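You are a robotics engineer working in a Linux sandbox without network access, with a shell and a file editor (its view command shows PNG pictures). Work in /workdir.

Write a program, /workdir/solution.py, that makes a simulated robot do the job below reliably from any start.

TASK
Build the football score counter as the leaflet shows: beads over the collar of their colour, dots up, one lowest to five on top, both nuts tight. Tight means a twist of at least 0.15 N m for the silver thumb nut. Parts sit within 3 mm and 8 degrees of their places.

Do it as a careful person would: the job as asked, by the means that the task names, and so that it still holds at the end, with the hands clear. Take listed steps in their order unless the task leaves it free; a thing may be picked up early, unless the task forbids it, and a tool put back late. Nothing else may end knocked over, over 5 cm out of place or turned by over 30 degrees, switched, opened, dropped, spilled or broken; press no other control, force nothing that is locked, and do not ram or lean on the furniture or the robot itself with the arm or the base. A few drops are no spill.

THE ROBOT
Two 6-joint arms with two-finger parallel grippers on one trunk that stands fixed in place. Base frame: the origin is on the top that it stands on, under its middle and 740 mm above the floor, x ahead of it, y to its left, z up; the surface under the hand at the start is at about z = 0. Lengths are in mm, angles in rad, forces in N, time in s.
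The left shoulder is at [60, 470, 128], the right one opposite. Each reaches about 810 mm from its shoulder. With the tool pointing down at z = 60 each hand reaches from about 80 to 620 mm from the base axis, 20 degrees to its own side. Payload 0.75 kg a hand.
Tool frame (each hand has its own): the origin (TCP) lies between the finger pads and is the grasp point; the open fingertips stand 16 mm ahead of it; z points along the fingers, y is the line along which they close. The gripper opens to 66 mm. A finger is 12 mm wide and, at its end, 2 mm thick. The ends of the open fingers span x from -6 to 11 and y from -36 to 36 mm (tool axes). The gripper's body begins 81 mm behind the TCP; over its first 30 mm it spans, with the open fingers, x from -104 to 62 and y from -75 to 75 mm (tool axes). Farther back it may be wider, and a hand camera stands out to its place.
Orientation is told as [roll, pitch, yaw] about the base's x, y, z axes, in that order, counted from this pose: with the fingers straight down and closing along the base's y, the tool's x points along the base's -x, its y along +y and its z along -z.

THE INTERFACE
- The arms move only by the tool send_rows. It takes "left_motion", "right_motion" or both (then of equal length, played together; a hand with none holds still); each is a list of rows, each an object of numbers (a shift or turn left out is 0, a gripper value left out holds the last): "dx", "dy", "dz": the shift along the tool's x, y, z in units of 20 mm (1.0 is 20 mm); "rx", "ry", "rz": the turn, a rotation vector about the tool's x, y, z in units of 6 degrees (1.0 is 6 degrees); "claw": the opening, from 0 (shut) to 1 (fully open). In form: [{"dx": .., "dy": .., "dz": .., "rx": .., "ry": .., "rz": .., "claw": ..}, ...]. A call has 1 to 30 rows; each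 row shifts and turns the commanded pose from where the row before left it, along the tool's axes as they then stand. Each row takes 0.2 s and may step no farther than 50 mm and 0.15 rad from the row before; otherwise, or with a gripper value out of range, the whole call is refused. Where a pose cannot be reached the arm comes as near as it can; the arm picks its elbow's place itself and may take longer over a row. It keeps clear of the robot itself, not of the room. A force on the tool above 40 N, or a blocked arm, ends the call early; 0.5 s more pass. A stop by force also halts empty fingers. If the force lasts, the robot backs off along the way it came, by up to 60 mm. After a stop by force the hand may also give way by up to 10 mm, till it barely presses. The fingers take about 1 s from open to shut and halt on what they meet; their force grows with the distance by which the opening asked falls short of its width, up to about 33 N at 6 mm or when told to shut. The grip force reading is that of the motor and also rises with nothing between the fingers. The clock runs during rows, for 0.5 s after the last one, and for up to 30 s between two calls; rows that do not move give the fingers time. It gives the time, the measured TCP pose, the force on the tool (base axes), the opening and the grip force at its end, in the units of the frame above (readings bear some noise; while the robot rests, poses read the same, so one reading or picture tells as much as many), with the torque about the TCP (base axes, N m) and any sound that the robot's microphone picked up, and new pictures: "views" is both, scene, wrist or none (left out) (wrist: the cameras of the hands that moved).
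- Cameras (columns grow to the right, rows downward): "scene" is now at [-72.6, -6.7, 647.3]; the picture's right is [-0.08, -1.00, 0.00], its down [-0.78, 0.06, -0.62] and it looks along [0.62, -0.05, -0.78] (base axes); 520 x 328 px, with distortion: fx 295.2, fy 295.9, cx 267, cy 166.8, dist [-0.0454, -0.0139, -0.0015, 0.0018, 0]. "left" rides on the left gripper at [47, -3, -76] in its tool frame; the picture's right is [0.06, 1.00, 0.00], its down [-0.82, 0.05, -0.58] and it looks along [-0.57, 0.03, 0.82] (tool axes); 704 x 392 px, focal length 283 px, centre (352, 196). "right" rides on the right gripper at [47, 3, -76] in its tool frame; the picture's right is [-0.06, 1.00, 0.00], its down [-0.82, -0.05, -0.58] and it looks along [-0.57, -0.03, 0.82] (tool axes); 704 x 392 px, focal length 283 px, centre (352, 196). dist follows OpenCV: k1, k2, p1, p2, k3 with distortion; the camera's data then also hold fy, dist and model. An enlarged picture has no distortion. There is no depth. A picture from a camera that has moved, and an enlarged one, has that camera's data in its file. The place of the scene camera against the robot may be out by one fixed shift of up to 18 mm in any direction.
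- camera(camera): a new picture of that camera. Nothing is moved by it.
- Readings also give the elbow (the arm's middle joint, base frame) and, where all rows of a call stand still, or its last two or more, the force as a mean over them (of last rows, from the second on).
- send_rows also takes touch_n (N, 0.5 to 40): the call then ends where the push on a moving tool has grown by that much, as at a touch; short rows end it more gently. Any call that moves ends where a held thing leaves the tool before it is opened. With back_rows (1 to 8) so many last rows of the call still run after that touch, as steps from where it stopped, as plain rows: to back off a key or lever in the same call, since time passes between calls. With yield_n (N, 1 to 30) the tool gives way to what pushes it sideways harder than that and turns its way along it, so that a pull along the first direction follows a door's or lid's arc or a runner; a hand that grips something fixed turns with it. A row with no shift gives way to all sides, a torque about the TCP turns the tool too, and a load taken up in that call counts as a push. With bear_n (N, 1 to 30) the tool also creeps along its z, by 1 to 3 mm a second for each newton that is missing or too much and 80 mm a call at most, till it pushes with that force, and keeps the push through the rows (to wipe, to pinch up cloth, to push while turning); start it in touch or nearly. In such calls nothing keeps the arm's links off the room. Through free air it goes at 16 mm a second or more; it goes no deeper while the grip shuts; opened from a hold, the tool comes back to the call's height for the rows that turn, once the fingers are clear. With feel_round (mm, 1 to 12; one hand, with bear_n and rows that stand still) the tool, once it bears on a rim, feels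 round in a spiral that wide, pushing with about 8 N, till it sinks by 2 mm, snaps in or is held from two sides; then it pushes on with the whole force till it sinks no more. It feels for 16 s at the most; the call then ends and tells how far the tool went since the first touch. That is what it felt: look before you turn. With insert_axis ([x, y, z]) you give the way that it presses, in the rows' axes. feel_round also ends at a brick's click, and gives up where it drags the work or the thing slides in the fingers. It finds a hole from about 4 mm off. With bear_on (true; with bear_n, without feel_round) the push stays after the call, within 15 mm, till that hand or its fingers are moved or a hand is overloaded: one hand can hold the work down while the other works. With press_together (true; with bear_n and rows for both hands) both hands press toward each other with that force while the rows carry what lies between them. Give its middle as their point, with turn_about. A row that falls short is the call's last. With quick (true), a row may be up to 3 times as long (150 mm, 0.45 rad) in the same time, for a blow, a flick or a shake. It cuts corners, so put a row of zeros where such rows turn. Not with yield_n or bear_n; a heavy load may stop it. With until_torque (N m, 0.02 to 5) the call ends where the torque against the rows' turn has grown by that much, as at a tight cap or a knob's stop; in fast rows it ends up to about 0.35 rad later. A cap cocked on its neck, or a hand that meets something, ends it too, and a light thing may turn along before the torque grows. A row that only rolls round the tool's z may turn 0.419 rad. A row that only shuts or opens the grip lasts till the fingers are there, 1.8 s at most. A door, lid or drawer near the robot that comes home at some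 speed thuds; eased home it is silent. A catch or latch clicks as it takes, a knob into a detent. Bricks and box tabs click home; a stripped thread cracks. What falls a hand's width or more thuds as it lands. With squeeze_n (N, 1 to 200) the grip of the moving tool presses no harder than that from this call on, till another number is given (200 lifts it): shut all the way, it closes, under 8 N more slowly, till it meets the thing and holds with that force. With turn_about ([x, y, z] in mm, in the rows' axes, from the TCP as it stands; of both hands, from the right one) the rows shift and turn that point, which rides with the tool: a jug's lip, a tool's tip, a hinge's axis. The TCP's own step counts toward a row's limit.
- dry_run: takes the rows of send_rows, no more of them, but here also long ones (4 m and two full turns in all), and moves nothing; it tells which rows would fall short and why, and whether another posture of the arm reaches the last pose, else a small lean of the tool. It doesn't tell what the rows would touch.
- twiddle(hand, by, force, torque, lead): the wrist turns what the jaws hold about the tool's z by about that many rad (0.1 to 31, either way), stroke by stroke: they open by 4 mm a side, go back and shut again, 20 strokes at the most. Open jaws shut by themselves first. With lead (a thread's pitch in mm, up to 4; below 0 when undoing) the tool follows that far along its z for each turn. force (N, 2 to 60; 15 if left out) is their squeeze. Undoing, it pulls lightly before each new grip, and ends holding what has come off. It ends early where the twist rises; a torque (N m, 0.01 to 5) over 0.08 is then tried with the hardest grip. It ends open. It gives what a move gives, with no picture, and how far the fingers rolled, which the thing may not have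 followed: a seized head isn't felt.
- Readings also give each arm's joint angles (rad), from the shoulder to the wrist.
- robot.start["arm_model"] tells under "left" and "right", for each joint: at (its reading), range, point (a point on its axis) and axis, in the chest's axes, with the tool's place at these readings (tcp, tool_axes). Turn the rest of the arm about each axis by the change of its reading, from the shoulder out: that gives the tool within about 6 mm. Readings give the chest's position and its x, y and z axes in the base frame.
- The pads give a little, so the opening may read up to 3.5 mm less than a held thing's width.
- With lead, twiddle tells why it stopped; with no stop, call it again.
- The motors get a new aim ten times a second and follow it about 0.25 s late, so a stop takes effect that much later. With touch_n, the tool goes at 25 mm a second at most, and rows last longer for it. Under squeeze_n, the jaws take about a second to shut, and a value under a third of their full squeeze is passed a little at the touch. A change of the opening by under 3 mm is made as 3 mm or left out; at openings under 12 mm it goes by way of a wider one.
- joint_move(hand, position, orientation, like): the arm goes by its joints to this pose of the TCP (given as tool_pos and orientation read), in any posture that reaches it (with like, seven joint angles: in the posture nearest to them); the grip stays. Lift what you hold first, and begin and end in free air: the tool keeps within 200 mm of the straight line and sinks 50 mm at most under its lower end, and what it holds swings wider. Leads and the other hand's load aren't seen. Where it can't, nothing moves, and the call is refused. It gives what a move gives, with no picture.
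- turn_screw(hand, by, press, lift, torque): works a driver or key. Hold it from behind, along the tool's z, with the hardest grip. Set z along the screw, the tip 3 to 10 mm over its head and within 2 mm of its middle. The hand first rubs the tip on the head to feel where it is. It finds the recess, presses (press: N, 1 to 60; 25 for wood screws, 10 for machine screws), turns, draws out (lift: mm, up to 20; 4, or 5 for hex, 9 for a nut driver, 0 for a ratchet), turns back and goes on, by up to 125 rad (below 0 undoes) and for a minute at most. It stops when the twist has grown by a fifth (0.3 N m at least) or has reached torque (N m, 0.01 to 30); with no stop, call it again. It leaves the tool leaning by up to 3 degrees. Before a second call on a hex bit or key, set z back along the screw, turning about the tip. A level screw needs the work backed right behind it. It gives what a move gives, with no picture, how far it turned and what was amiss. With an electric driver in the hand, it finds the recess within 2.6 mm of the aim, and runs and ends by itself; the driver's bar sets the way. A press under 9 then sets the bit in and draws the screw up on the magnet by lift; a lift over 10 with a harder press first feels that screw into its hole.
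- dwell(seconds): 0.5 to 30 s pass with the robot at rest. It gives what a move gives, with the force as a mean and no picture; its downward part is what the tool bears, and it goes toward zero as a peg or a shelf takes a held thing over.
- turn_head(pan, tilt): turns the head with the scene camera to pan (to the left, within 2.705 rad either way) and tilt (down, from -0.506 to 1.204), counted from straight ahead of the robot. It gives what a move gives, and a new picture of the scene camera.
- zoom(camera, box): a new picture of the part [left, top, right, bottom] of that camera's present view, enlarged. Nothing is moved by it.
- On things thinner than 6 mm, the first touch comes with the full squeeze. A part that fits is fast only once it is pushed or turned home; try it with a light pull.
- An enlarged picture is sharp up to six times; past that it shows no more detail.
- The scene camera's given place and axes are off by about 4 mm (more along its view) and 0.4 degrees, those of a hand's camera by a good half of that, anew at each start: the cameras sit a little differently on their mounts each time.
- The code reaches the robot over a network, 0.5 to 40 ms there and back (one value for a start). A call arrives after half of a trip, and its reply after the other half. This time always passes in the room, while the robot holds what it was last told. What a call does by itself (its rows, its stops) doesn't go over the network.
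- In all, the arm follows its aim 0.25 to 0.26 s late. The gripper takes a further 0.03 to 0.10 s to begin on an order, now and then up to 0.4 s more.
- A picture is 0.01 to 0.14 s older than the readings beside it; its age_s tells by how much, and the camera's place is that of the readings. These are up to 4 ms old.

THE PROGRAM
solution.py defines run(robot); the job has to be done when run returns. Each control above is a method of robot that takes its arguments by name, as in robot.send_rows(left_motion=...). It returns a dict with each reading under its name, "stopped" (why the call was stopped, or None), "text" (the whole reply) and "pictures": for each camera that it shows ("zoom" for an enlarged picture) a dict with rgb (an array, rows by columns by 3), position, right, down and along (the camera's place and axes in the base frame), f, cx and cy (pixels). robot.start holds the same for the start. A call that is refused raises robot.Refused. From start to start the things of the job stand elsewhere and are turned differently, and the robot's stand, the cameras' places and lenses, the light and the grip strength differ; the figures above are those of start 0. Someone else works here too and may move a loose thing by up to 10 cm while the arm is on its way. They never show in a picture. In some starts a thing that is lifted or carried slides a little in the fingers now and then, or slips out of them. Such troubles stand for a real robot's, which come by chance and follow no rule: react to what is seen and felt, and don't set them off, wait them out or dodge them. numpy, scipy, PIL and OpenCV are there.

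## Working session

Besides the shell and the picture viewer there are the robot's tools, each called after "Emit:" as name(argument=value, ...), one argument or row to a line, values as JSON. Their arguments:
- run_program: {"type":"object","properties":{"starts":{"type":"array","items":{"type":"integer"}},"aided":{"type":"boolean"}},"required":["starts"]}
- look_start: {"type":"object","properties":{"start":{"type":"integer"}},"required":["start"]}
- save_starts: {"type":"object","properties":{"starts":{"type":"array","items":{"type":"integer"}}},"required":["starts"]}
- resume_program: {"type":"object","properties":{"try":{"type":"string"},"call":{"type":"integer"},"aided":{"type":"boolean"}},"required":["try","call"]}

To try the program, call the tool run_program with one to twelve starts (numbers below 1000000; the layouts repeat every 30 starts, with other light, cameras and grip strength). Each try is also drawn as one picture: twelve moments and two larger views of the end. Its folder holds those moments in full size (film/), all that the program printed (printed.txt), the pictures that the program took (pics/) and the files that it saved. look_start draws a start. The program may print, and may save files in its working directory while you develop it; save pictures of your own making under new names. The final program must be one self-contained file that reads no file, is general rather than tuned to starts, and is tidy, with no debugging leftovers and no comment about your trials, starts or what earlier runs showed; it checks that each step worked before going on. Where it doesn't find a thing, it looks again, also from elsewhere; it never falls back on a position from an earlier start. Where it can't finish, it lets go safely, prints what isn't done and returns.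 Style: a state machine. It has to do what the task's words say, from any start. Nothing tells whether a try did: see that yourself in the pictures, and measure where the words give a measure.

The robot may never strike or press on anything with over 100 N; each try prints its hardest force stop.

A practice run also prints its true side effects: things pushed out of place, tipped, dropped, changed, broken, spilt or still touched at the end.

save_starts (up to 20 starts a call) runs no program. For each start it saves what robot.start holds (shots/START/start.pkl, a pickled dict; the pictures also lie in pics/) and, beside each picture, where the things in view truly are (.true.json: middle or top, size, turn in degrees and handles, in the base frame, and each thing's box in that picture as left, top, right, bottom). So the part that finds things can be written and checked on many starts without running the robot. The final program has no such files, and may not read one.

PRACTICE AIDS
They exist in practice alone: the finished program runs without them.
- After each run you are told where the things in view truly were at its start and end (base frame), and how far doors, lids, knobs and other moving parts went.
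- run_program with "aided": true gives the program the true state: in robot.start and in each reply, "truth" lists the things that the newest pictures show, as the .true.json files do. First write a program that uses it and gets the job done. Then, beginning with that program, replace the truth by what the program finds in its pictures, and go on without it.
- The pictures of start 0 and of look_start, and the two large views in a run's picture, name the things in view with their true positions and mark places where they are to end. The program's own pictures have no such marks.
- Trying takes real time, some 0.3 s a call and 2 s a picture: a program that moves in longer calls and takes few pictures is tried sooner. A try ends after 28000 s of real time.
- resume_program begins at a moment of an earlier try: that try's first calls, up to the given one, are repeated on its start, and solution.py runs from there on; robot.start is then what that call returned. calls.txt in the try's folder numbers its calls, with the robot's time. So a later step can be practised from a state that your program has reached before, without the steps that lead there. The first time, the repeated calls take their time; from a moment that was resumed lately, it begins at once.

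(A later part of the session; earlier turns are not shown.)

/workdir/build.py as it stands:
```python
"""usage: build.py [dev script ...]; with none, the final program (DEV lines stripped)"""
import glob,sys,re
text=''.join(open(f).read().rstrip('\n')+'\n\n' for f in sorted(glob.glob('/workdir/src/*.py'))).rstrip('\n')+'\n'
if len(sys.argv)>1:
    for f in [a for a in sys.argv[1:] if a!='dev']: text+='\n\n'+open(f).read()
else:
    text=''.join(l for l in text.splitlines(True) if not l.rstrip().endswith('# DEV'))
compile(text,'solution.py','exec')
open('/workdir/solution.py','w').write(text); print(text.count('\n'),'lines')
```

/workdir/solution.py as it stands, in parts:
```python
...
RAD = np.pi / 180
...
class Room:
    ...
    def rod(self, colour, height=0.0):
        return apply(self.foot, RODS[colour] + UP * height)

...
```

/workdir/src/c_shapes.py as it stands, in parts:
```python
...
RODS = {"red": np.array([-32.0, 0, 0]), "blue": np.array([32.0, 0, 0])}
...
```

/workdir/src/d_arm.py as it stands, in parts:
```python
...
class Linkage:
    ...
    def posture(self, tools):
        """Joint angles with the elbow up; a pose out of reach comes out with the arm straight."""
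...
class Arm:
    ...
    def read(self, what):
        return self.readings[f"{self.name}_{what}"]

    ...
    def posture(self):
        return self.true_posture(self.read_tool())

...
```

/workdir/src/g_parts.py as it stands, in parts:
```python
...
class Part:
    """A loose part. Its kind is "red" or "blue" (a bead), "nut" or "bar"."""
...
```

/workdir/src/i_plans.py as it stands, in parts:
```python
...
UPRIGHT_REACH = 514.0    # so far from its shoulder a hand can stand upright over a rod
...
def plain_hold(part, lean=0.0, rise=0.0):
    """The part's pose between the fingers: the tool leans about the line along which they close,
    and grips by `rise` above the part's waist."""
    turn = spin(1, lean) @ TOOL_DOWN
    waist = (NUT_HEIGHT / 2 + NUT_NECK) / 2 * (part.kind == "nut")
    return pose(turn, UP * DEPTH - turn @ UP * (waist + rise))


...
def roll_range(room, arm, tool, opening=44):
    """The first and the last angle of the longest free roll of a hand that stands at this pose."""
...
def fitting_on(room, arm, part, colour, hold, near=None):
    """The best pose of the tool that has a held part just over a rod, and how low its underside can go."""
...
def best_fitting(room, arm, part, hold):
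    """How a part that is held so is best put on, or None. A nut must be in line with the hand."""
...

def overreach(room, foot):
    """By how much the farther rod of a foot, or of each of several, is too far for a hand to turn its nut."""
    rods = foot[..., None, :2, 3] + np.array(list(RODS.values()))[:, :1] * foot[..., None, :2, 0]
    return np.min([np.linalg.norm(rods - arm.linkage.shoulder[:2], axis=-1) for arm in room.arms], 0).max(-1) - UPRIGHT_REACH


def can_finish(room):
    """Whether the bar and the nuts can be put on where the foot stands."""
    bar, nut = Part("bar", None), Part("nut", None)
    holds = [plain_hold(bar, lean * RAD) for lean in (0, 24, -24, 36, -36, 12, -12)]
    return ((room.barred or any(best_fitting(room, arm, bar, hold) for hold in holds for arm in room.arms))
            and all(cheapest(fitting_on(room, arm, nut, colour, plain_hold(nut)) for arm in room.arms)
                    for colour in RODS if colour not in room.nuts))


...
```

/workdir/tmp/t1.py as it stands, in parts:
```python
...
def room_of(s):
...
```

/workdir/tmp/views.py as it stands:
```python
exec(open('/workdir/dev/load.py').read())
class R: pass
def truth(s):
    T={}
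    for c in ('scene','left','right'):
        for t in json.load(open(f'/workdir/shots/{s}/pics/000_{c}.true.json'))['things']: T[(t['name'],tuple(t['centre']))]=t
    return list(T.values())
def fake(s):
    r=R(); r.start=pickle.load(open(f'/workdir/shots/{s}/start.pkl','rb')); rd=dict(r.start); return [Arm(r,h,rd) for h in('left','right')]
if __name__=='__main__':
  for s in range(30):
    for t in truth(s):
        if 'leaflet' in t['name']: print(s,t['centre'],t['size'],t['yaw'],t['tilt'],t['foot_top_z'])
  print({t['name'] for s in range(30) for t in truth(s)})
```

```bash
cd /workdir && cat src/k_job.py
```

```text
# ---------------------------------------------------------------- the job

MOST_SETBACKS = 12    # in any one step


class State(enum.Enum):
    """The states of the job; each is handled by the method of Job that has its name."""

    LOOK_AROUND, CALIBRATE, SURVEY, SHIFT_FOOT, FIND_PART, CHOOSE_GRASP, PICK = range(7)
    LAY_DOWN, AIM, THREAD, START_NUT, REACH_NUT, RUN_DOWN, TIGHTEN, RECOVER, GIVE_UP, END = range(7, 17)


class Job:
    def __init__(self, robot):
        readings = {key: value for key, value in robot.start.items() if key != "pictures"}
        self.arms = [Arm(robot, name, readings) for name in ("left", "right")]
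        self.head, self.room = Head(robot), Room(self.arms)
        self.view, self.calibrated = None, False
        self.arm, self.plan = self.arms[0], None    # the arm at work, and what it is to do
        self.unchecked, self.released = None, False    # a part that was taken up, and whether it was put on
        self.nut, self.strokes, self.tight = None, 0, []
        self.setbacks, self.misses, self.passed = 0, 0, []

    def run(self):
        state, why = State.LOOK_AROUND, None
        while state is not State.END:
            log(round(self.arm.readings["time_s"]), state.name)  # DEV
            try:
                state = getattr(self, state.name.lower())()
            except (Trouble, self.arm.robot.Refused) as trouble:
                log("TROUBLE", round(self.arm.readings["time_s"]), state.name, self.wanted(), trouble, loud=True)  # DEV
                self.setbacks, why = self.setbacks + 1, trouble
                state = State.END if state is State.GIVE_UP else State.RECOVER
            if self.setbacks > MOST_SETBACKS and state is State.RECOVER:
                state = State.GIVE_UP
        left = self.left_to_do()
        print(f"Not done ({why}): {', '.join(left)}." if left else "The score counter is built and both nuts are tight.")

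    # ---- what is to be done

    def wanted(self):
        """The part that the leaflet asks for next."""
        colour = min(RODS, key=self.room.stacks.get)
        if self.room.stacks[colour] < 5:
            return Part(colour, None, self.room.stacks[colour] + 1)
        return Part("nut" if self.room.barred else "bar", None)

    def left_to_do(self):
        beads = [f"{colour} bead {dots}" for dots in range(1, 6) for colour in RODS if dots > self.room.stacks[colour]]
        nuts = [f"a tight nut on the {colour} rod" for colour in RODS if colour not in self.tight]
        return beads + ["the end bar"] * (not self.room.barred) + nuts

    def step_done(self):
        self.setbacks, self.passed = 0, []
        for arm in self.arms:
            arm.failed = []

    # ---- looking

    def see_foot(self, leeway):
        """Parks the arms and views the table. Gives an enlarged picture of the foot, and its pose in that."""
        for arm in self.arms:
            park(self.room, arm)
        self.head.turn((0, 0.25, -0.25)[self.misses % 3])
        self.view = self.head.top_view()
        for guess in (lambda: self.room.foot, lambda: self.view.foot_guess(self.room.stacks)):
            guess = guess()
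            if guess is not None:
                picture = self.head.look(guess[:3, 3] + 85 * UP, 230)
                fit = fit_foot(picture, self.room.foot_shape, guess, [12, 12, leeway, 0.01, 0.01, 0.1])
                log("  scene foot", gap(guess, fit.pose)[:3], gap(guess, fit.pose)[3:] / RAD, np.array([fit.found(g)[0] for g in ("tip", "rod", "box", "collar")]))  # DEV
                if min(fit.found("box")[0], fit.found("collar")[0]) > 0.5:
                    return picture, fit.pose
        self.misses += 1
        raise Trouble("the foot is not to be seen")

    def viewpoints(self):
        """Views of the table, each with the means to enlarge it: the head's, then the hands' from several places."""
        yield self.view, self.head.look
        for self.arm in self.arms:
            side = np.sign(self.arm.linkage.shoulder[1])
            for target in ((420, 60 * side, 0), (200, 60 * side, 0), (330, 330 * side, 0)):
                postures = view_postures(self.arm, np.array(target, float), self.room.blocks(self.arm), (340,))
                if len(postures):
                    costs = strain(self.arm, postures) - 0.03 * self.arm.linkage.tool(postures)[:, 2, 3]
                    travel(self.arm, postures[costs.argmin()], self.room.blocks(self.arm), opening=FULL_OPENING)
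                    yield TopView([self.arm.look()]), self.arm.look
            park(self.room, self.arm)

    def look_around(self):
        """Finds the foot and what stands about, well enough for the arms to come near."""
        self.room.foot = None
        _, foot = self.see_foot(15)
        self.head.shift[2] -= foot[2, 3]
        self.room.foot, self.view = standing(*foot[:2, 3], yaw_of(foot)), self.head.top_view()
        self.room.take_in(self.view)
        return State.CALIBRATE

    def calibrate(self):
        """Learns the faults of the arms and of all cameras by looking at the foot from many sides."""
        room, sightings, first = self.room, [], self.room.foot
        for arm in self.arms:
            arm.faults = FAULTS_MEAN.copy()
        for self.arm in self.arms:
            arm = self.arm
            blocks = room.blocks(arm) + [post(room.rod(colour), 25, 0, ROD_TOP + 15) for colour in RODS]
            for posture in varied(view_postures(arm, room.foot[:3, 3] + 70 * UP, blocks, (260 + 12 * (self.setbacks % 3),)), 5):
                with contextlib.suppress(Blocked):
                    travel(arm, posture, blocks, 28)
                    picture = arm.look()
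                    fit = fit_foot(picture, room.foot_shape, aim_at_collars(picture, room.foot), [20, 20, 20, 0.05, 0.05, 0.1])
                    log("  view", arm.name, fit.quality())  # DEV
                    if fit.quality() > 0.45:
                        sightings.append(Sighting(arm, picture, fit))
                        room.foot, off = solve_faults(self.arms, sightings, room.foot)
            if sum(sighting.arm is arm for sighting in sightings) < 4 - self.setbacks // 3 or off.max() > 2.5:
                raise Trouble(f"the {arm.name} hand's camera does not show the foot as expected")
            park(room, arm)
        fit = fit_foot(self.head.look(first[:3, 3] + 85 * UP, 230), room.foot_shape, first, [12, 12, 3, 0.01, 0.01, 0.1])
        if fit.quality() < 0.5 or norm(gap(first, fit.pose)[:2]) > 3:
            raise Trouble("the foot has been moved")
        self.head.shift += apply(room.foot, FOOT_HEIGHT * UP) - apply(fit.pose, FOOT_HEIGHT * UP)
        log("  off", off, "shift", self.head.shift, "foot", room.foot[:2, 3], yaw_of(room.foot) / RAD)  # DEV
        self.calibrated = True
        self.step_done()
        return State.SURVEY

    def survey(self):
        """Looks the table over, checks the last step, and decides what comes next."""
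        room = self.room
        room.part = None
        picture, foot = self.see_foot(1.5)
        seen = standing(*apply(foot, FOOT_HEIGHT * UP)[:2], yaw_of(foot))
        if norm(gap(room.foot, seen) * [1, 1, 0, 0, 0, 80]) > 2.5:
            room.foot = seen
        room.take_in(self.view)
        if self.arm.part:
            return State.AIM
        self.check(picture, foot)
        if not self.left_to_do():
            return State.END
        untouched = not any(room.stacks.values())
        if (untouched and not self.setbacks and overreach(room, room.foot) > 0) or (
                (untouched or self.wanted().kind not in RODS) and not can_finish(room)):
            return State.SHIFT_FOOT
        return State.REACH_NUT if len(room.nuts) > len(self.tight) else State.FIND_PART

    def check(self, picture, foot):
        """Takes note of whether the part last taken up, and the nuts, sit on the counter."""
        room, part = self.room, self.unchecked
        if part and part.kind in RODS:
            shows = bead_shows(room, picture, foot, part.kind, room.stacks[part.kind] + 1)
            if self.released if shows is None else shows:
                room.stacks[part.kind] += 1
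                self.step_done()
        elif part and part.kind == "bar":
            room.barred = seat_error(self.head, part, foot @ pose(None, (SHOULDER + BAR_HALF[2]) * UP)) < 3
            if room.barred:
                self.step_done()
        for colour in RODS if room.barred and part else ():
            error = seat_error(self.head, Part("nut", None), foot @ pose(None, RODS[colour] + SEATED_NUT * UP))
            room.nuts = [c for c in room.nuts if c != colour] + [colour] * bool(error < 12 or colour in self.tight)
        self.unchecked, self.released = None, False

    def find_part(self):
        wanted = self.wanted()
        for view, look in self.viewpoints():
            self.room.part = search(self.room, view, look, wanted, self.passed)
            if self.room.part:
                straightened(self.room.part)
                self.room.take_in(self.view)
                park(self.room, self.arm)
                return State.CHOOSE_GRASP
        self.misses, self.setbacks, self.passed = self.misses + 1, self.setbacks + 2, []
        raise Trouble(f"{wanted} is not to be seen")

    # ---- taking parts

    def choose_grasp(self):
        room = self.room
        options = grasps(room, room.part)
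        self.plan = direct_grasp(room, room.part, options) or relay_grasp(room, room.part, options)
        if not self.plan:
            self.passed += [room.part.centre]
            raise Trouble(f"{room.part} cannot be taken where it lies")
        if self.plan.arm is not self.arm:
            park(room, self.arm)
        self.arm = self.plan.arm
        log("  plan", room.part, room.part.centre, "tilt", room.part.tilt / RAD, self.arm.name, "cost", self.plan.cost, "hold", self.plan.hold[:3, 3], self.plan.hold[:3, 2] / RAD)  # DEV
        return State.PICK

    def pick(self):
        """Comes down on the part, looking twice on the way, grips it and lifts it."""
        room, arm, part, tool = self.room, self.arm, self.room.part, self.plan.tool
        planned, dots, posture = part.pose, part.dots, arm.linkage.posture(tool)
        arm.failed.append(posture)
        travel(arm, arm.linkage.posture(backed(tool, HOVER)), room.blocks(arm), opening=part.width + SPARE, then=[posture])
        for reach, back in ((18, 16), (6, 0)):
            if not look_closely(arm, part, reach) or part.dots not in (dots, self.wanted().dots):
                self.passed.append(planned[:3, 3])
                raise Trouble(f"{self.wanted()} is not where it was seen")
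            straightened(part)
            if back and (norm(part.centre - planned[:3, 3]) > 12 or angle(part.pose[:3, 2], planned[:3, 2]) > 0.25
                         or part.dots != dots) and self.setbacks < 6:
                self.setbacks += 1
                arm.failed.pop()
                return State.CHOOSE_GRASP
            tool = nearest_turn(round_about(part.pose, self.plan.hold, 360 if part.round else 2), tool)
            arm.way_out = backed(tool, HOVER)
            arm.glide(backed(tool, back), 60 if back else 30)
        miss = gap(arm.tool, tool)[:3]  # DEV
        arm.trim(tool)
        log("  miss", miss, gap(arm.tool, tool)[:3])  # DEV
        arm.grip(0)
        if not arm.holds(part):
            raise Trouble(f"the fingers have missed {part}")
        arm.part, arm.hold, arm.way_out = part, inv(arm.tool) @ part.pose, moved(arm.tool, LIFT * UP)
        room.part, self.unchecked = None, part
        arm.glide(arm.way_out)
        arm.way_out = None
        regauge(arm)
        arm.failed.pop()
        return State.AIM

    def lay_down(self):
        """Lays the held part on a bare spot, from where it can be taken better."""
        room, arm = self.room, self.arm
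        self.setbacks += 1
        laying = best_laying(room, arm)
        if not laying:
            raise Trouble(f"there is no place for {arm.part}")
        log("  lay", arm.part, laying.tool[:3, 3], "tilt", angle((laying.tool @ arm.hold)[:3, 2], UP) / RAD, "tool", angle(laying.tool[:3, 2], -UP) / RAD, laying.cost, loud=True)  # DEV
        posture, above = arm.linkage.posture([laying.tool, moved(laying.tool, LIFT * UP)])
        arm.failed.append(posture)
        travel(arm, above, room.blocks(arm), then=[posture])
        arm.way_out = moved(laying.tool, LIFT * UP)
        arm.glide(laying.tool, 35)
        arm.trim(laying.tool)
        arm.let_go(arm.part.width + SPARE)
        arm.glide(backed(laying.tool, HOVER))
        arm.way_out, self.unchecked = None, None
        arm.failed.pop()
        rise(room, arm)
        return State.SURVEY

    # ---- putting parts on

    def aim(self):
        """Carries the held part over its rod, where it measures both anew."""
        room, arm, part = self.room, self.arm, self.arm.part
        fitting = best_fitting(room, arm, part, arm.hold) if part.dots == self.wanted().dots else None
        if not fitting or len(arm.failed) % 4 == 3:
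            return State.LAY_DOWN
        posture, colours = arm.linkage.posture(fitting.tool), [fitting.colour] if part.round else list(RODS)
        arm.failed.append(posture)
        rise(room, arm)
        for sight in sight_postures(room, arm, colours, posture)[:7:3]:
            travel(arm, sight, room.blocks(arm))
            regauge(arm)
            picture = arm.look()
            arm.cover(picture, part=True)
            if sight_foot(room, arm, picture, colours):
                break
        else:
            raise Trouble("the rod is not where it was seen")
        arm.failed.pop()
        if not best_fitting(room, arm, part, arm.hold):
            return State.LAY_DOWN
        self.plan = cheapest([fitting_on(room, arm, part, fitting.colour, arm.hold, posture)])
        if not self.plan:
            raise Trouble(f"{part} has slid in the fingers")
        arm.failed.append(posture)
        log("  fit", self.plan.colour, "cost", self.plan.cost, "lowest", self.plan.lowest, arm.linkage.posture(self.plan.tool))  # DEV
        travel(arm, arm.linkage.posture(self.over(ROD_TOP + 14)), room.blocks(arm), 12,
               then=arm.linkage.posture([self.over(self.plan.lowest)]))
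        arm.way_out = self.over(ROD_TOP + 14)
        arm.glide(self.over(ROD_TOP + 3), 30)
        miss = (arm.tool @ arm.hold - self.plan.tool @ arm.hold)[:2, 3]
        log("  over", miss)  # DEV
        if part.kind not in RODS or norm(miss) > 1.2:
            arm.settle(self.over(ROD_TOP + 3), apply(arm.hold, -part.half[2] * UP), 0.8 if part.kind in RODS else 0.5)
        return State.START_NUT if part.kind == "nut" else State.THREAD

    def over(self, level):
        """The tool's pose that has the underside of the held part at this height on its rod."""
        return moved(self.plan.tool, UP * (level - ROD_TOP))

    def thread(self):
        """Slides a bead down its rod, or the bar onto the rods' shoulders, and lets go."""
        arm, part = self.arm, self.arm.part
        levels = (ROD_TOP - 14, SHOULDER - 14, self.plan.lowest + 1) if part.round else (ROD_TOP - 11, SHOULDER - 1)
        for level in levels:
            arm.glide(self.over(level), 25 if level > SHOULDER - 20 else 50)
            if underside(arm) > level + 2.5:
                arm.trim(self.over(level))
            log("  down", level, (arm.tool @ arm.hold - self.over(level) @ arm.hold)[:3, 3], arm.read("wrist_force"))  # DEV
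            if underside(arm) > level + (6 if part.round else 4.5):
                raise Trouble(f"{part} does not go down")
        if not arm.holds(part):
            raise Trouble(f"{part} has left the fingers")
        arm.let_go(part.width + 10)
        self.released = True
        arm.glide(self.over(ROD_TOP + 22), 90)
        arm.way_out = None
        return State.SURVEY

    def start_nut(self):
        """Sets the nut on the thread and gives it a first turn."""
        room, arm = self.room, self.arm
        arm.glide(self.over(ROD_TOP - 4), 10)
        log("  set", (arm.tool @ arm.hold - self.over(ROD_TOP) @ arm.hold)[:3, 3], arm.read("wrist_force"))  # DEV
        arm.roll(roll_range(room, arm, arm.tool)[1] - arm.posture[5], 0.18)
        log("  turned", (arm.tool @ arm.hold - self.over(ROD_TOP) @ arm.hold)[:3, 3], arm.read("wrist_force"))  # DEV
        self.nut, self.strokes = arm.part, 0
        self.nut.pose, arm.part, arm.way_out = arm.tool @ arm.hold, None, moved(arm.tool, 25 * UP)
        room.nuts.append(self.plan.colour)
        return State.RUN_DOWN

    def reach_nut(self):
        """Brings an open hand round a nut that is on its rod but not yet tight."""
        room, colour = self.room, next(c for c in self.room.nuts if c not in self.tight)
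        self.nut, self.strokes = Part("nut", pose(None, room.rod(colour, SEATED_NUT + 4))), 0
        plans = {arm: fitting_on(room, arm, self.nut, colour, plain_hold(self.nut)) for arm in self.arms}
        self.arm = arm = min(plans, key=lambda a: plans[a].cost)
        self.plan = plans[arm]
        if not np.isfinite(self.plan.cost):
            raise Trouble("the nut is out of reach")
        travel(arm, arm.linkage.posture(self.over(ROD_TOP + 14)), room.blocks(arm), opening=50)
        if not look_closely(arm, self.nut, 12):
            raise Trouble("the nut is not where it was seen")
        arm.way_out = arm.tool
        arm.glide(nearest_turn(round_about(pose(None, self.nut.centre), plain_hold(self.nut), 360), arm.tool), 25)
        return State.RUN_DOWN

    def run_down(self):
        """One stroke with a light grip; it ends early where the nut meets the bar."""
        room, arm = self.room, self.arm
        first, last = roll_range(room, arm, arm.tool)
        grip_nut(room, arm, self.plan.colour, self.nut, first, 10)
        self.strokes += last - first
        if self.strokes > 90:
            raise Trouble("the nut does not run down")
        stopped = arm.roll(last - arm.posture[5], 0.18, until_torque=0.08)
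        log("  stroke to", arm.posture[5], stopped, arm.read("torque"))  # DEV
        arm.way_out = moved(arm.tool, 25 * UP)
        return State.TIGHTEN if stopped or self.strokes > 55 else State.RUN_DOWN

    def tighten(self):
        room, arm, colour = self.room, self.arm, self.plan.colour
        first, last = roll_range(room, arm, arm.tool)
        for press in (8, 13):
            grip_nut(room, arm, colour, self.nut, np.clip(arm.posture[5] - 0.3, first, last - 1.0), 200)
            twist = twist_home(arm, press) if self.nut.centre[2] < SEATED_NUT + 3 else 0.0
            if twist < 0.14:
                return State.RUN_DOWN
            if twist > TIGHT - 0.06:
                break
        if twist < 0.22:
            raise Trouble("the nut cannot be made tight")
        arm.synced = False
        arm.let_go(44)
        self.tight.append(colour)
        self.unchecked = self.nut
        self.step_done()
        arm.glide(arm.way_out)
        arm.way_out = None
        return State.SURVEY

    def shift_foot(self):
        """Takes the foot by a rod, and slides it to where the hands can stand over both rods."""
        room = self.room
        self.setbacks += 1
        plan = best_shift(room)
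        if not plan:
            if can_finish(room) or not any(room.stacks.values()):
                return State.FIND_PART
            raise Trouble("the foot cannot be brought within reach")
        self.arm, arm, held = plan.arm, plan.arm, inv(room.foot) @ plan.tool
        log("  shift", gap(room.foot, plan.foot)[[0, 1, 5]], arm.name, plan.colour, plan.tool[:3, 3], "lean", angle(plan.tool[:3, 2], -UP) / RAD, plan.cost, loud=True)  # DEV
        arm.failed.append(arm.linkage.posture(plan.tool))
        travel(arm, arm.linkage.posture(backed(plan.tool, HOVER)), room.blocks(arm), opening=36, then=arm.failed[-1:])
        fit = fit_foot(arm.look(), room.foot_shape, room.foot, [4, 4, 1, 0.004, 0.004, 0.04])
        log("  foot by", gap(room.foot, fit.pose), fit.found())  # DEV
        if fit.quality() < 0.4:
            raise Trouble("the foot is not where it was seen")
        room.foot = standing(*fit.pose[:2, 3], yaw_of(fit.pose))
        arm.way_out = backed(room.foot @ held, HOVER)
        arm.glide(room.foot @ held, 40)
        arm.trim(room.foot @ held)
        arm.grip(0)
        if abs(arm.opening - 2 * ROD_RADIUS + 1) > 4:
            raise Trouble("the fingers have missed the rod")
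        held = inv(room.foot) @ arm.tool
        try:
            arm.glide(moved(arm.tool, 5 * UP), 15)
            arm.glide(moved(plan.foot @ held, 5 * UP), 25)
            arm.glide(plan.foot @ held, 15)
        finally:
            foot = arm.tool @ inv(held)
            room.foot, arm.way_out = standing(*foot[:2, 3], yaw_of(foot)), backed(arm.tool, HOVER)
        arm.let_go(36)
        arm.glide(arm.way_out)
        arm.way_out = None
        arm.failed.pop()
        rise(room, arm)
        return State.SURVEY

    # ---- when something has gone wrong

    def recover(self):
        """Frees the hand, so that the table can be looked over anew."""
        arm, way_out = self.arm, self.arm.way_out
        arm.synced = False
        arm.sync()
        if arm.part and not arm.holds(arm.part):
            arm.part = None
        if not arm.part:
            arm.let_go(max(arm.opening, 46))
        arm.way_out = None
        if way_out is not None:
            arm.glide(way_out, 40)
        rise(self.room, arm)
        return State.SURVEY if self.calibrated else State.LOOK_AROUND

    def give_up(self):
        with contextlib.suppress(Trouble):
            self.recover()
            if self.arm.part:
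                self.lay_down()
        for arm in self.arms:
            park(self.room, arm)
        return State.END


def run(robot):
    Job(robot).run()
```

```bash
cd /workdir && cat src/g_parts.py src/h_survey.py src/f_foot.py
```

```text
# ---------------------------------------------------------------- finding the loose parts

LEEWAY = [8, 8, 8, 0.3, 0.3, 0.3]
FLIP = pose(spin(0, np.pi))
GOOD_FIT = 0.38


def directions(count):
    """Unit vectors spread evenly over the sphere, the first one straight up."""
    z = np.linspace(1, -1, count)
    a = np.arange(count) * np.pi * (3 - 5 ** 0.5)
    return np.stack([np.sqrt(1 - z * z) * np.cos(a), np.sqrt(1 - z * z) * np.sin(a), z], 1)


def turns_near(turn, cone, count=160):
    """The orientation `turn`, leant every way by up to `cone`."""
    return [turn @ swing(UP, axis) for axis in directions(count) if axis[2] >= np.cos(cone) - 1e-9]


def seek(picture, shape, centre, turns, reach, pitch, keep):
    """The few poses whose edges match the picture best, among these orientations and shifts across the view."""
    sight = centre - picture.eye
    steps = np.arange(-(reach // pitch), reach // pitch + 1) * pitch
    shifts = np.array([(u, v, 0) for u in steps for v in steps if np.hypot(u, v) <= reach]) @ swing(UP, sight).T
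    blur = max(1, round(0.6 * pitch * picture.f / norm(sight)))
    poses, found = np.tile(np.eye(4), (len(shifts), 1, 1)), []
    poses[:, :3, 3] = centre + shifts
    for turn in turns:
        poses[:, :3, :3] = turn
        scores = score_poses(picture, shape(-sight @ turn), poses, blur)
        found.append((scores.max(), poses[scores.argmax()].copy()))
    return [where for _, where in sorted(found, key=lambda f: -f[0])[:keep]]


def read_dots(picture, where):
    """For one to five dots: how well the bead's face agrees, and the turn at which the first dot lies."""
    out = around(120)
    ring = np.array([radius * out + BEAD_HEIGHT / 2 * UP for radius in DOT_RING + np.array([-1.2, 0, 1.2])])
    pixels = picture.project(apply(where, ring))
    light, a, b = np.moveaxis(picture.sample(pixels), -1, 0)
    shown = picture.shows(pixels).all(0)
    white = ndimage.white_tophat((light - np.hypot(a, b)).mean(0), 17, mode="wrap")
    white = np.clip(white / max(0.8 * white.max(), 20), 0, 1)
    angles = np.arctan2(out[:, 1], out[:, 0])
    agreement, turns = [], []
    for dots in range(1, 6):
        apart = np.abs((angles - angles[:, None] + np.pi / dots) % (2 * np.pi / dots) - np.pi / dots)
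        pattern = np.clip((0.25 - apart) / 0.15 + 0.5, 0, 1) * shown
        match = 2 * pattern @ white / ((pattern ** 2).sum(1) + (white ** 2) @ shown + 1e-6)
        agreement.append(match.max())
        turns.append(angles[match.argmax()])
    return np.array(agreement), np.array(turns)


class Part:
    """A loose part. Its kind is "red" or "blue" (a bead), "nut" or "bar"."""

    def __init__(self, kind, where, dots=0):
        self.kind, self.pose, self.dots = kind, where, dots
        self.round = kind != "bar"
        self.half = {"bar": BAR_HALF, "nut": np.array([NUT_RADIUS, NUT_RADIUS, NUT_HEIGHT / 2])}.get(
            kind, np.array([BEAD_RADIUS, BEAD_RADIUS, BEAD_HEIGHT / 2]))
        self.width = 2 * self.half[1]

    def __str__(self):
        return {"bar": "the end bar", "nut": "a thumb nut"}.get(self.kind, f"the {self.kind} bead {self.dots}")

    @property
    def centre(self):
        return self.pose[:3, 3]

    @property
    def tilt(self):
        return angle(self.pose[:3, 2], UP)

    def block(self):
        return Block(self.pose, self.half, self.round)

    def points(self):
        """Points on its surface, in its own frame."""
        if not self.round:
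            return box_points(-self.half, self.half, 8)
        rings = [(NUT_RADIUS, self.half[2]), (NUT_RADIUS, NUT_NECK), (BOSS_RADIUS, -self.half[2])]
        rings = rings if self.kind == "nut" else [(BEAD_RADIUS - 0.5, z * self.half[2]) for z in (-1, 1)]
        return np.concatenate([radius * around(16) + level * UP for radius, level in rings])

    def shape(self, eye):
        if self.kind in RODS:
            return bead_shape(eye, self.kind)
        return nut_shape(eye) if self.round else bar_shape(eye)

    def locate(self, picture, guess, reach, cone):
        """Seeks the part within `reach` mm and a turn by `cone` of a guessed pose. Tells how well it fits."""
        scale = picture.f / norm(guess[:3, 3] - picture.eye)
        turns = turns_near(guess[:3, :3], cone)
        if not self.round:
            yaws = np.arange(-min(cone, 0.35), min(cone, 0.35) + 1e-6, 5 * RAD)
            turns = [turn @ spin(2, yaw) for yaw in yaws for turn in turns_near(guess[:3, :3], cone, 60)]
        near, pitch = max(3.0, 0.5 * scale), max(1.0 if self.round else 2.0, reach / 16)
        fit = max((fit_shape(picture, self.shape, start, LEEWAY, [max(2 * pitch * scale, 4), max(scale, 3), near])
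                   for start in seek(picture, self.shape, guess[:3, 3], turns, reach, pitch, 6)), key=Fit.quality)
        if self.kind in RODS:
            fit = self.read(picture, fit.pose, near)
        elif self.round and scale > 4:
            fit = max((fit_shape(picture, functools.partial(nut_shape, ribs=True), fit.pose @ pose(spin(2, a * RAD)),
                                 LEEWAY, [1.5 * near, 3, 3]) for a in np.arange(0, 15, 3.75)), key=Fit.quality)
        elif not self.round:
            fit = fit_shape(picture, self.shape, fit.pose, LEEWAY, [3])
        self.pose = fit.pose
        return fit.quality()

    def read(self, picture, where, near):
        """Fits a bead with its dots. Learns its number from them, or from a bare face which side they are on."""
        side = unit(picture.eye - where[:3, 3]) @ where[:3, 2]
        facing = where if side > 0 else where @ FLIP
        agreement, angles = read_dots(picture, facing)
        best = int(agreement.argmax())
        if self.dots and agreement[self.dots - 1] > agreement[best] - 0.1:
            best = self.dots - 1
        if agreement[best] < 0.7 or abs(side) < 0.25:
            if abs(side) > 0.6 and agreement.max() < 0.4:
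                where, self.dots = facing @ FLIP, self.dots * (side < 0)
            return fit_shape(picture, self.shape, where, LEEWAY, [near, 3])
        fit = fit_shape(picture, functools.partial(bead_shape, colour=self.kind, dots=best + 1),
                        facing @ pose(spin(2, angles[best])), LEEWAY, [2 * near, near, 3])
        agreement = read_dots(picture, fit.pose)[0]
        self.agreement = agreement  # DEV
        if agreement[best] > max(0.85, np.delete(agreement, best).max() + 0.1):
            self.dots = best + 1
        return fit

# ---------------------------------------------------------------- surveying the table

CELL, BOARD_TOP = 1.5, 8.0
TABLE = np.dstack(np.meshgrid(np.arange(690, -30, -CELL), np.arange(660, -660, -CELL), [BOARD_TOP], indexing="ij"))
SLAT_HALF, SLAT_PLACES = np.array([20.0, 4.0, 4.0]), [(66, -40, 8), (66, 40, 8)]
LEAFLET_LEAN, LEAFLET_LENGTH = 27 * RAD, 300.0


def disc(radius):
    size = 2 * round(radius / CELL) + 1
    return cv2.getStructuringElement(cv2.MORPH_ELLIPSE, (size, size))


def opened(mask, radius):
    return cv2.morphologyEx(mask.astype(np.uint8), cv2.MORPH_OPEN, disc(radius)) > 0


def share_round(mask, radius):
    """For each cell, the share of a disc round it that the mask fills."""
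    kernel = disc(radius).astype(np.float32)
    return cv2.filter2D(mask.astype(np.float32), -1, kernel / kernel.sum())


def depth_in(mask):
    """For each cell, how far (mm) it lies within the mask."""
    return cv2.distanceTransform(mask.astype(np.uint8), cv2.DIST_L2, 5) * CELL


def at_points(cells, points):
    """The values of the cells under these points of the table."""
    index = np.rint((TABLE[0, 0, :2] - points[..., :2]) / CELL).astype(int).clip(0, np.array(cells.shape) - 1)
    return cells[index[..., 0], index[..., 1]]


def patches(mask, least):
    """The points of each patch of a mask that covers at least so many square mm, the largest first."""
    _, labels, stats, _ = cv2.connectedComponentsWithStats(mask.astype(np.uint8))
    return [TABLE[labels == k] for k in np.argsort(-stats[:, 4]) if k and stats[k, 4] * CELL ** 2 >= least]


def rectangle(points):
    """The frame of the smallest rectangle round level points, with x along its longer side, and its half sides."""
    middle, size, turn = cv2.minAreaRect(points[:, :2].astype(np.float32))
    return standing(*middle, turn * RAD + np.pi / 2 * (size[0] < size[1])), np.sort(size)[::-1] / 2


def peaks(score, least, apart, most):
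    """The points of the table at which a score is highest, so many mm from one another."""
    score, found = score.copy(), []
    while score.max() >= least and len(found) < most:
        row, column = np.unravel_index(score.argmax(), score.shape)
        found.append(TABLE[row, column])
        cv2.circle(score, (int(column), int(row)), round(apart / CELL), 0, -1)
    return found


class Clutter(Block):
    """Whatever lies on the cells of a mask, up to a height."""

    def __init__(self, mask, height):
        super().__init__(pose(None, [300, 0, height / 2]), [400, 700, height / 2])
        self.height, self.aside = height, depth_in(~mask).clip(max=999) - depth_in(mask)

    def distance(self, points):
        return outside(np.stack([at_points(self.aside, points), points[:, 2] - self.height], 1))


class TopView(Picture):
    """The table as if seen from straight above, made of pictures from one place and sorted by colour."""

    def __init__(self, pictures):
        rgb, self.seen = np.zeros(TABLE.shape, np.uint8), np.zeros(TABLE.shape[:2], bool)
        for picture in pictures:
            pixels = picture.project(TABLE)
            shown = picture.shows(pixels, 1)
            rgb[shown] = picture.sample(pixels, picture.rgb)[shown]
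            self.seen |= shown
        eye = pictures[0].eye
        cy, cx = (TABLE[0, 0] - eye)[:2] / CELL + 0.5
        super().__init__({"rgb": rgb, "f": (eye[2] - BOARD_TOP) / CELL, "cx": cx, "cy": cy, "position": eye,
                          "right": -Y_AXIS, "down": -X_AXIS, "along": -UP})
        r, g, b = np.moveaxis(np.log(cv2.GaussianBlur(rgb.astype(np.float32), (0, 0), 0.8) + 8), -1, 0)
        tones = np.dstack([r - g, b - g, g])
        shown = tones[self.seen]
        greenness = -shown[:, 0] - shown[:, 1]
        green = np.median(shown[greenness >= np.percentile(greenness, 85)], 0)
        green = np.median(shown[np.linalg.norm((shown - green)[:, :2], axis=1) < 0.1], 0)
        red, blue, light = np.moveaxis(tones - green, -1, 0)
        self.foreign = self.seen & (blue + 0.25 * red > 0.06)
        self.colours = {"red": self.seen & (red > 0.6), "blue": self.seen & (blue - 0.5 * red > 0.35)}
        self.coloured = self.colours["red"] | self.colours["blue"]
        self.dark = self.foreign & ~self.coloured & (light < -0.33)
        self.wood = self.seen & ~self.foreign & ~self.coloured & (red > 0.17)
        self.cloth = self.seen & ~self.foreign & (red < 0.12)
        self.table = self.hull(TABLE[opened(self.cloth | self.wood, 12)][::7], 6)

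    def holds(self, mask, points):
        """Whether the mask lies where these points of the room are seen."""
        return self.sample(self.project(points), mask.astype(np.uint8))

    def foot_guess(self, stacks):
        """The pose at which the foot's colours match best, or None."""
        solid = self.dark | self.coloured
        likely = (share_round(solid, 40) > 0.5) & (share_round(self.dark, 60) > 0.1)
        for mask in self.colours.values():
            likely &= share_round(mask, 60) > 0.015
        places = TABLE[::2, ::2][likely[::2, ::2]] * [1, 1, 0]
        rim = box_points(np.r_[-FOOT_HALF, -9], np.r_[FOOT_HALF, 9], 20)
        rim = rim[rim[:, 2] == 9] * [1, 1, 0]
        marks = [(solid, rim * 0.9 + UP * FOOT_HEIGHT), (~self.dark, rim[np.any(np.abs(rim[:, :2]) == FOOT_HALF, 1)] * 1.25)]
        for colour, count in stacks.items():
            pile = [(PILE_BASE + k * BEAD_HEIGHT) * UP + 9 * out for k in range(1, count + 1) for out in around(3)]
            marks.append((self.colours[colour], RODS[colour] + np.array([*(17 * around(12) + UP * COLLAR_TOP), *pile])))
        yaws = np.arange(0, 360, 5) * RAD
        scores = [sum(self.holds(mask, places[:, None] + points @ spin(2, yaw).T).mean(1) for mask, points in marks)
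                  for yaw in (yaws if len(places) else ())]
        if not scores or np.max(scores) < 2.6:
            return None
        turn, place = np.unravel_index(np.argmax(scores), np.shape(scores))
        self.foot_score = np.max(scores)  # DEV
        return standing(*places[place, :2], yaws[turn])

    def boards(self):
        """The boards, and the two slats that one of them carries if they are in sight."""
        frames = [rectangle(points) for points in patches(opened(self.wood, 9), 12000) if abs(points[:, 1].mean()) < 520]
        blocks = [box_between(frame, np.r_[-half, 0], np.r_[half, BOARD_TOP]) for frame, half in frames]
        edges = Edges()
        for place, side in itertools.product(SLAT_PLACES, (-1, 1)):
            middle = place + side * SLAT_HALF[1] * Y_AXIS + 4 * UP
            edges.line(middle - 16 * X_AXIS, middle + 16 * X_AXIS, side * Y_AXIS, 8, ANY, "slat")
        ends = [frame @ pose(spin(2, side * np.pi / 2)) for frame, _ in frames for side in (-1, 1)]
        self.hidden = depth_in(self.wood) < 3
        scores = score_poses(self, edges.done(), ends, 2) if ends else [0]
        self.slat_scores = scores  # DEV
        if np.max(scores) > 0.25:
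            blocks += [Block(ends[np.argmax(scores)] @ pose(None, place), SLAT_HALF + [2, 2, 4]) for place in SLAT_PLACES]
        return blocks

    def leaflet(self):
        """The leaflet, which leans back from the line where it stands, as a list of one block or none."""
        for points in patches(opened(self.foreign & (TABLE[..., 0] > 300) & (np.abs(TABLE[..., 1]) < 480), 20), 8000):
            y = np.unique(points[:, 1])
            x = np.array([points[points[:, 1] == value, 0].min() for value in y])
            lines = [np.polyfit(y[k:k + 100], x[k:k + 100], 1) for k in range(0, len(y) - 100, 10)]
            on = max((np.abs(np.polyval(line, y) - x) < 3 for line in lines), key=np.sum, default=y < y)
            if on.sum() * CELL > 250:
                line, middle = np.polyfit(y[on], x[on], 1), (y[on].min() + y[on].max()) / 2
                frame = standing(np.polyval(line, middle), middle, -np.arctan(line[0])) @ pose(spin(1, LEAFLET_LEAN))
                half = np.ptp(y[on]) / 2 + 15
                return [box_between(frame, (-3, -half, 0), (12, half, LEAFLET_LENGTH))]
        return []

    def guesses(self, kind, free):
        """Poses at which a part of this kind may lie, going by the cells that `free` marks."""
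        plain = self.foreign & ~self.coloured & free
        if kind == "bar":
            frames = [rectangle(points) for mask in (self.dark, plain) for points in patches(opened(mask & free, 9), 1500)]
            return [pose(frame[:3, :3], self.at_height(self.project(frame[:3, 3] + UP * BOARD_TOP), 14))
                    for frame, half in frames if 30 < half[0] < 85 and half[1] < 40]
        if kind == "nut":
            inner, outer = share_round(plain, 12), share_round(self.foreign & ~self.coloured, 24)
            score = (inner - 0.3 * share_round(self.dark & free, 12)) / share_round(free, 12).clip(0.6) - (4 * outer - inner) / 3
        else:
            score = share_round(self.colours[kind] & free, 15) / share_round(free, 15).clip(0.6)
        return [pose(None, self.at_height(self.project(point), 14))
                for point in peaks(cv2.GaussianBlur(score, (0, 0), 2), 0.4, 27, 9)]


class Head:
    """The scene camera, turned to the table. `shift` is how far it is found to be from its given place."""

    def __init__(self, robot):
        self.robot, self.shift, self.shot = robot, np.zeros(3), None

    def turn(self, pan=0.0, tilt=1.0):
        self.shot = self.robot.turn_head(pan=pan, tilt=tilt)["pictures"]["scene"]

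    def placed(self, shot):
        picture = Picture(shot)
        picture.pose = shifted(picture.pose, self.shift)
        return picture

    def zoom(self, box):
        return self.placed(self.robot.zoom(camera="scene", box=[float(v) for v in box])["pictures"]["zoom"])

    def look(self, at, span):
        return self.zoom(zoom_box(self.shot, apply(inv(shot_pose(self.shot)), at - self.shift), span))

    def top_view(self):
        whole = self.placed(self.robot.camera(camera="scene")["pictures"]["scene"])
        corners = [whole.size * (left, top) for top in (0.27, 0.58) for left in (0.06, 0.335, 0.61)]
        return TopView([whole] + [self.zoom(np.r_[corner, corner + whole.size / 3]) for corner in corners])

# ---------------------------------------------------------------- finding the foot, calibrating on it


def colour_mask(picture, colour):
    _, a, b = np.moveaxis(picture.lab, -1, 0)
    return (a > 20) & (a > 0.9 * b) if colour == "red" else b < -12


def blobs(mask, least):
    """Centres and areas of the patches of a mask that have at least so many pixels."""
    count, _, stats, centres = cv2.connectedComponentsWithStats(mask.astype(np.uint8))
    return [(centres[k], stats[k, 4]) for k in range(1, count) if stats[k, 4] >= least]


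def standing(x, y, yaw):
    return pose(spin(2, yaw), [x, y, 0])


def yaw_of(where):
    return float(np.arctan2(where[1, 0], where[0, 0]))


def fit_foot(picture, whole, guess, leeway):
    """Fits the base of the foot's shape, seeks the rods' ends from there, and fits the whole."""
    pixel = picture.f / 283
    base = fit_shape(picture, functools.partial(whole, tips=False), guess, leeway, [8 * pixel, 4 * pixel, 3])
    doubt = np.linalg.inv(base.information / 16 + np.diag(np.asarray(leeway, float) ** -2))
    ends = whole(apply(inv(base.pose), picture.eye))
    high = (ends.points[:, 2] > 100) & picture.shows(picture.project(apply(base.pose, ends.points)))
    if high.sum() < 10:
        return base
    ends.points, ends.tangents = ends.points[high], ends.tangents[high]
    poses, off, pitch = spread_poses(base.pose, doubt, picture, ends.points, 1.5 * pixel)
    best = poses[np.argmax(score_poses(picture, ends, poses, max(1, round(pitch / 2))) - 0.005 * off ** 2)]
    return fit_shape(picture, whole, guess, leeway, [3 * pixel, 2 * pixel, 3], best)


def aim_at_collars(picture, guess):
    """The guess of the foot, swung round the camera onto the likeliest pair of red and blue patches."""
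    red, blue = (picture.project(apply(guess, rod + UP * COLLAR_TOP)) for rod in RODS.values())
    least = 0.04 * norm(red - blue) ** 2
    pairs = itertools.product(*[[centre for centre, _ in blobs(colour_mask(picture, c), least)] for c in RODS])
    pair = min(pairs, key=lambda p: norm(p[0] - red) + norm(p[1] - blue) + 3 * norm(p[0] - p[1] - red + blue),
               default=(red, blue))
    turn = swing(picture.ray((red + blue) / 2), picture.ray((pair[0] + pair[1]) / 2))
    return pose(turn @ guess[:3, :3], picture.eye + turn @ (guess[:3, 3] - picture.eye))


class Sighting:
    """The foot as one picture of a hand's camera showed it."""

    def __init__(self, arm, picture, fit):
        self.arm, self.read_tool = arm, picture.read_tool
        self.seen = inv(picture.pose) @ fit.pose
        lever = np.eye(6)
        lever[:3, 3:] = np.cross(np.eye(3), fit.pose[:3, 3] - picture.eye).T
        noise = np.linalg.inv(fit.information) + lever @ np.diag(np.repeat([0.25, 0.07 * RAD], 3) ** 2) @ lever.T
        self.weight = np.linalg.inv(np.linalg.cholesky(noise))

    def miss(self, faults, foot):
        tool = self.arm.linkage.tool(self.arm.true_posture(self.read_tool, faults))
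        return self.weight @ gap(tool @ self.arm.mount(faults) @ self.seen, foot)


def solve_faults(arms, sightings, foot):
    """Finds the arms' faults and the foot's pose from the sightings. Tells how far each one is off."""
    place = np.r_[foot[:2, 3], yaw_of(foot)]

    def unpack(values):
        faults = FAULTS_MEAN + FAULTS_SPREAD * values[3:].reshape(len(arms), -1)
        return dict(zip(arms, faults)), standing(*(place + values[:3] * [15, 15, 0.03]))

    def misses(values):
        faults, where = unpack(values)
        each = np.array([s.miss(faults[s.arm], where) for s in sightings])
        return each / (1 + (each ** 2).mean(1, keepdims=True) / 9) ** 0.25

    first = np.r_[0, 0, 0, np.concatenate([(arm.faults - FAULTS_MEAN) / FAULTS_SPREAD for arm in arms])]
    result = least_squares(lambda values: np.r_[misses(values).ravel(), values], first, max_nfev=12, ftol=1e-4)
    faults, where = unpack(result.x)
    for arm in arms:
        arm.faults = faults[arm]
    return where, np.sqrt((misses(result.x) ** 2).mean(1))


def view_postures(arm, target, blocks, distances, room=FAR):
    """Free postures that show a point between the fingers, from many sides."""
    outward = np.arctan2(*(target - arm.linkage.shoulder)[1::-1])
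    in_tool = swing(unit(arm.lens[:3, :3] @ [0, -0.27, 1]), UP)
    tools = []
    for lean, aside, roll, distance in itertools.product((10, 25, 40, 60), (-40, -20, 0, 20, 40),
                                                         range(-120, 121, 30), distances):
        sight = spin(2, outward) @ spin(0, aside * RAD) @ spin(1, -lean * RAD) @ TOOL_DOWN
        turn = sight @ spin(2, roll * RAD) @ in_tool
        tools.append(pose(turn, target - distance * sight[:, 2] - turn @ arm.lens[:3, 3]))
    postures = arm.linkage.posture(tools)
    postures = postures[arm.linkage.allows(postures, 0.05) & (postures[:, 2] < 2.3) & (np.abs(postures[:, 5]) < 2)]
    return postures[clearance(arm, postures, blocks, FULL_OPENING, 16) >= room]


def varied(postures, count):
    """So many of the postures, as unlike as can be, in an order that is quick to go through."""
    scaled = postures * [1, 1.5, 1.5, 1.5, 1.5, 0.8]
    picks = [np.argmin(postures[:, 5])]
    while len(picks) < min(count, len(postures)):
        picks.append(np.argmax(np.linalg.norm(scaled[:, None] - scaled[picks], axis=2).min(1)))
    order = min(itertools.permutations(picks), key=lambda p: np.abs(np.diff(postures[list(p)], axis=0)).max(1).sum())
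    return postures[list(order)]
```

```bash
cd /workdir && cat > tmp/t2.py <<'EOF'
exec(open('/workdir/tmp/t1.py').read().split("\nif __name__=='__main__':\n  for s")[0])
for s in (19,23):
    room=room_of(s)
    bar, nut = Part("bar", None), Part("nut", None)
    print(s, room.foot[:2,3], [room.rod(c) for c in RODS])
    for arm in room.arms:
        print(arm.name,'bar',[ (lambda f: f and round(f.cost))(best_fitting(room, arm, bar, plain_hold(bar, l*RAD))) for l in (0,24,-24,36,-36)])
        for c in RODS:
            f=fitting_on(room, arm, nut, c, plain_hold(nut))
            print('  nut',c,f.cost,arm.linkage.posture(f.tool), roll_range(room,arm,f.tool))
EOF
python tmp/t2.py
```

```text
19 [161.  62.] [array([180.26,  36.44,   0.  ]), array([141.74,  87.56,   0.  ])]
left bar [None, None, None, None, None]
  nut red inf [-1.3   0.32  1.21  0.    1.62  2.77] [-2.6 -2.6]
  nut blue inf [-1.36  0.11  1.5   0.    1.53  2.71] [-2.6 -2.6]
right bar [None, 5, 5, 4, 4]
  nut red inf [ 1.34  0.66  0.64  0.    1.84 -0.88] [-2.6 -2.6]
  nut blue inf [ 1.43  0.91  0.2   0.    2.03 -0.79] [-2.6 -2.6]
23 [189.  46.] [array([157.24,  42.1 ,   0.  ]), array([220.76,  49.9 ,   0.  ])]
left bar [None, 3, 3, 3, 3]
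  nut red inf [-1.35  0.28  1.27  0.    1.6  -1.47] [-2.6 -2.6]
  nut blue 19.341040534712484 [-1.21  0.32  1.21  0.    1.62 -2.37] [-2.6  2.6]
right bar [None, None, None, None, None]
  nut red inf [1.38 0.67 0.63 0.   1.85 1.26] [-2.6 -2.6]
  nut blue inf [1.27 0.9  0.2  0.   2.05 1.15] [-2.6 -2.6]
```

```bash
cd /workdir && python - <<'EOF'
import re
p='src/i_plans.py'; s=open(p).read()
old=s[s.index("def overreach"):s.index("def can_finish")]
new='''def overreach(room, foot):
    """By how much a rod of a foot, or of each of several, lies beyond where a hand can turn its nut."""
    rods = foot[..., None, :2, 3] + np.array(list(RODS.values()))[:, :1] * foot[..., None, :2, 0]
    beyond = []
    for arm in room.arms:
        x, y = np.moveaxis(rods - arm.linkage.shoulder[:2], -1, 0)
        swivel = np.abs(np.arctan2(y, x)) - arm.linkage.limits[1, 0] + 0.03
        beyond.append(np.maximum(np.hypot(x, y) - UPRIGHT_REACH, swivel * np.hypot(x, y)))
    return np.min(beyond, 0).max(-1)


'''
s=s.replace(old,new); open(p,'w').write(s)
EOF
python tmp/t1.py && python build.py dev
```

```text
0 over 13 False 2 foot [305.  29.] -93 t 0.1 7.5 (array([ -8., -16.,   0.]), 'left', 'red', 98, 40, np.float64(9.1))
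2 over 26 False 2 foot [302.   8.] -21 t 0.0 7.4 (array([-16.  ,  32.  ,   0.14]), 'right', 'blue', 98, 40, np.float64(8.9))
8 over 4 True 2 foot [264.  27.] 120 t 0.1 7.4 (array([-8., -8.,  0.]), 'right', 'red', 98, 40, np.float64(9.3))
9 over 35 False 2 foot [346. -32.] 95 t 0.0 7.8 (array([-40.  , -16.  ,   0.42]), 'right', 'red', 123, 20, np.float64(8.8))
15 over 15 False 2 foot [337.  11.] -84 t 0.0 7.6 (array([-24.  ,  -8.  ,  -0.14]), 'left', 'red', 98, 40, np.float64(9.1))
18 over 55 False 2 foot [356.   1.] 7 t 0.0 7.5 (array([-32.  ,  48.  ,   0.14]), 'left', 'blue', 98, 40, np.float64(9.0))
19 over 43 False 1 foot [161.  62.] 127 t 0.0 5.3 (array([40.  ,  8.  , -0.28]), 'left', 'blue', 72, 60, np.float64(9.9))
20 over 29 False 2 foot [347.  11.] 31 t 0.0 7.3 (array([-32.,  24.,   0.]), 'left', 'blue', 98, 40, np.float64(9.0))
21 over 23 False 2 foot [350. -48.] -164 t 0.0 7.1 (array([-16.  , -16.  ,  -0.28]), 'left', 'red', 98, 40, np.float64(8.5))
22 over 5 True 2 foot [328. -53.] -166 t 0.1 6.7 (array([-8., -8.,  0.]), 'left', 'red', 98, 40, np.float64(8.6))
23 over 43 False 1 foot [189.  46.] 7 t 0.0 6.7 (array([48.  ,  0.  , -0.28]), 'left', 'blue', 98, 40, np.float64(9.6))
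24 over 23 False 2 foot [327. -28.] 89 t 0.0 8.0 (array([-16.,  24.,   0.]), 'left', 'blue', 98, 40, np.float64(8.9))
26 over 1 True 2 foot [288. -22.] -96 t 0.1 7.7 (array([0., 8., 0.]), 'right', 'blue', 72, 60, np.float64(8.5))
2351 lines
```

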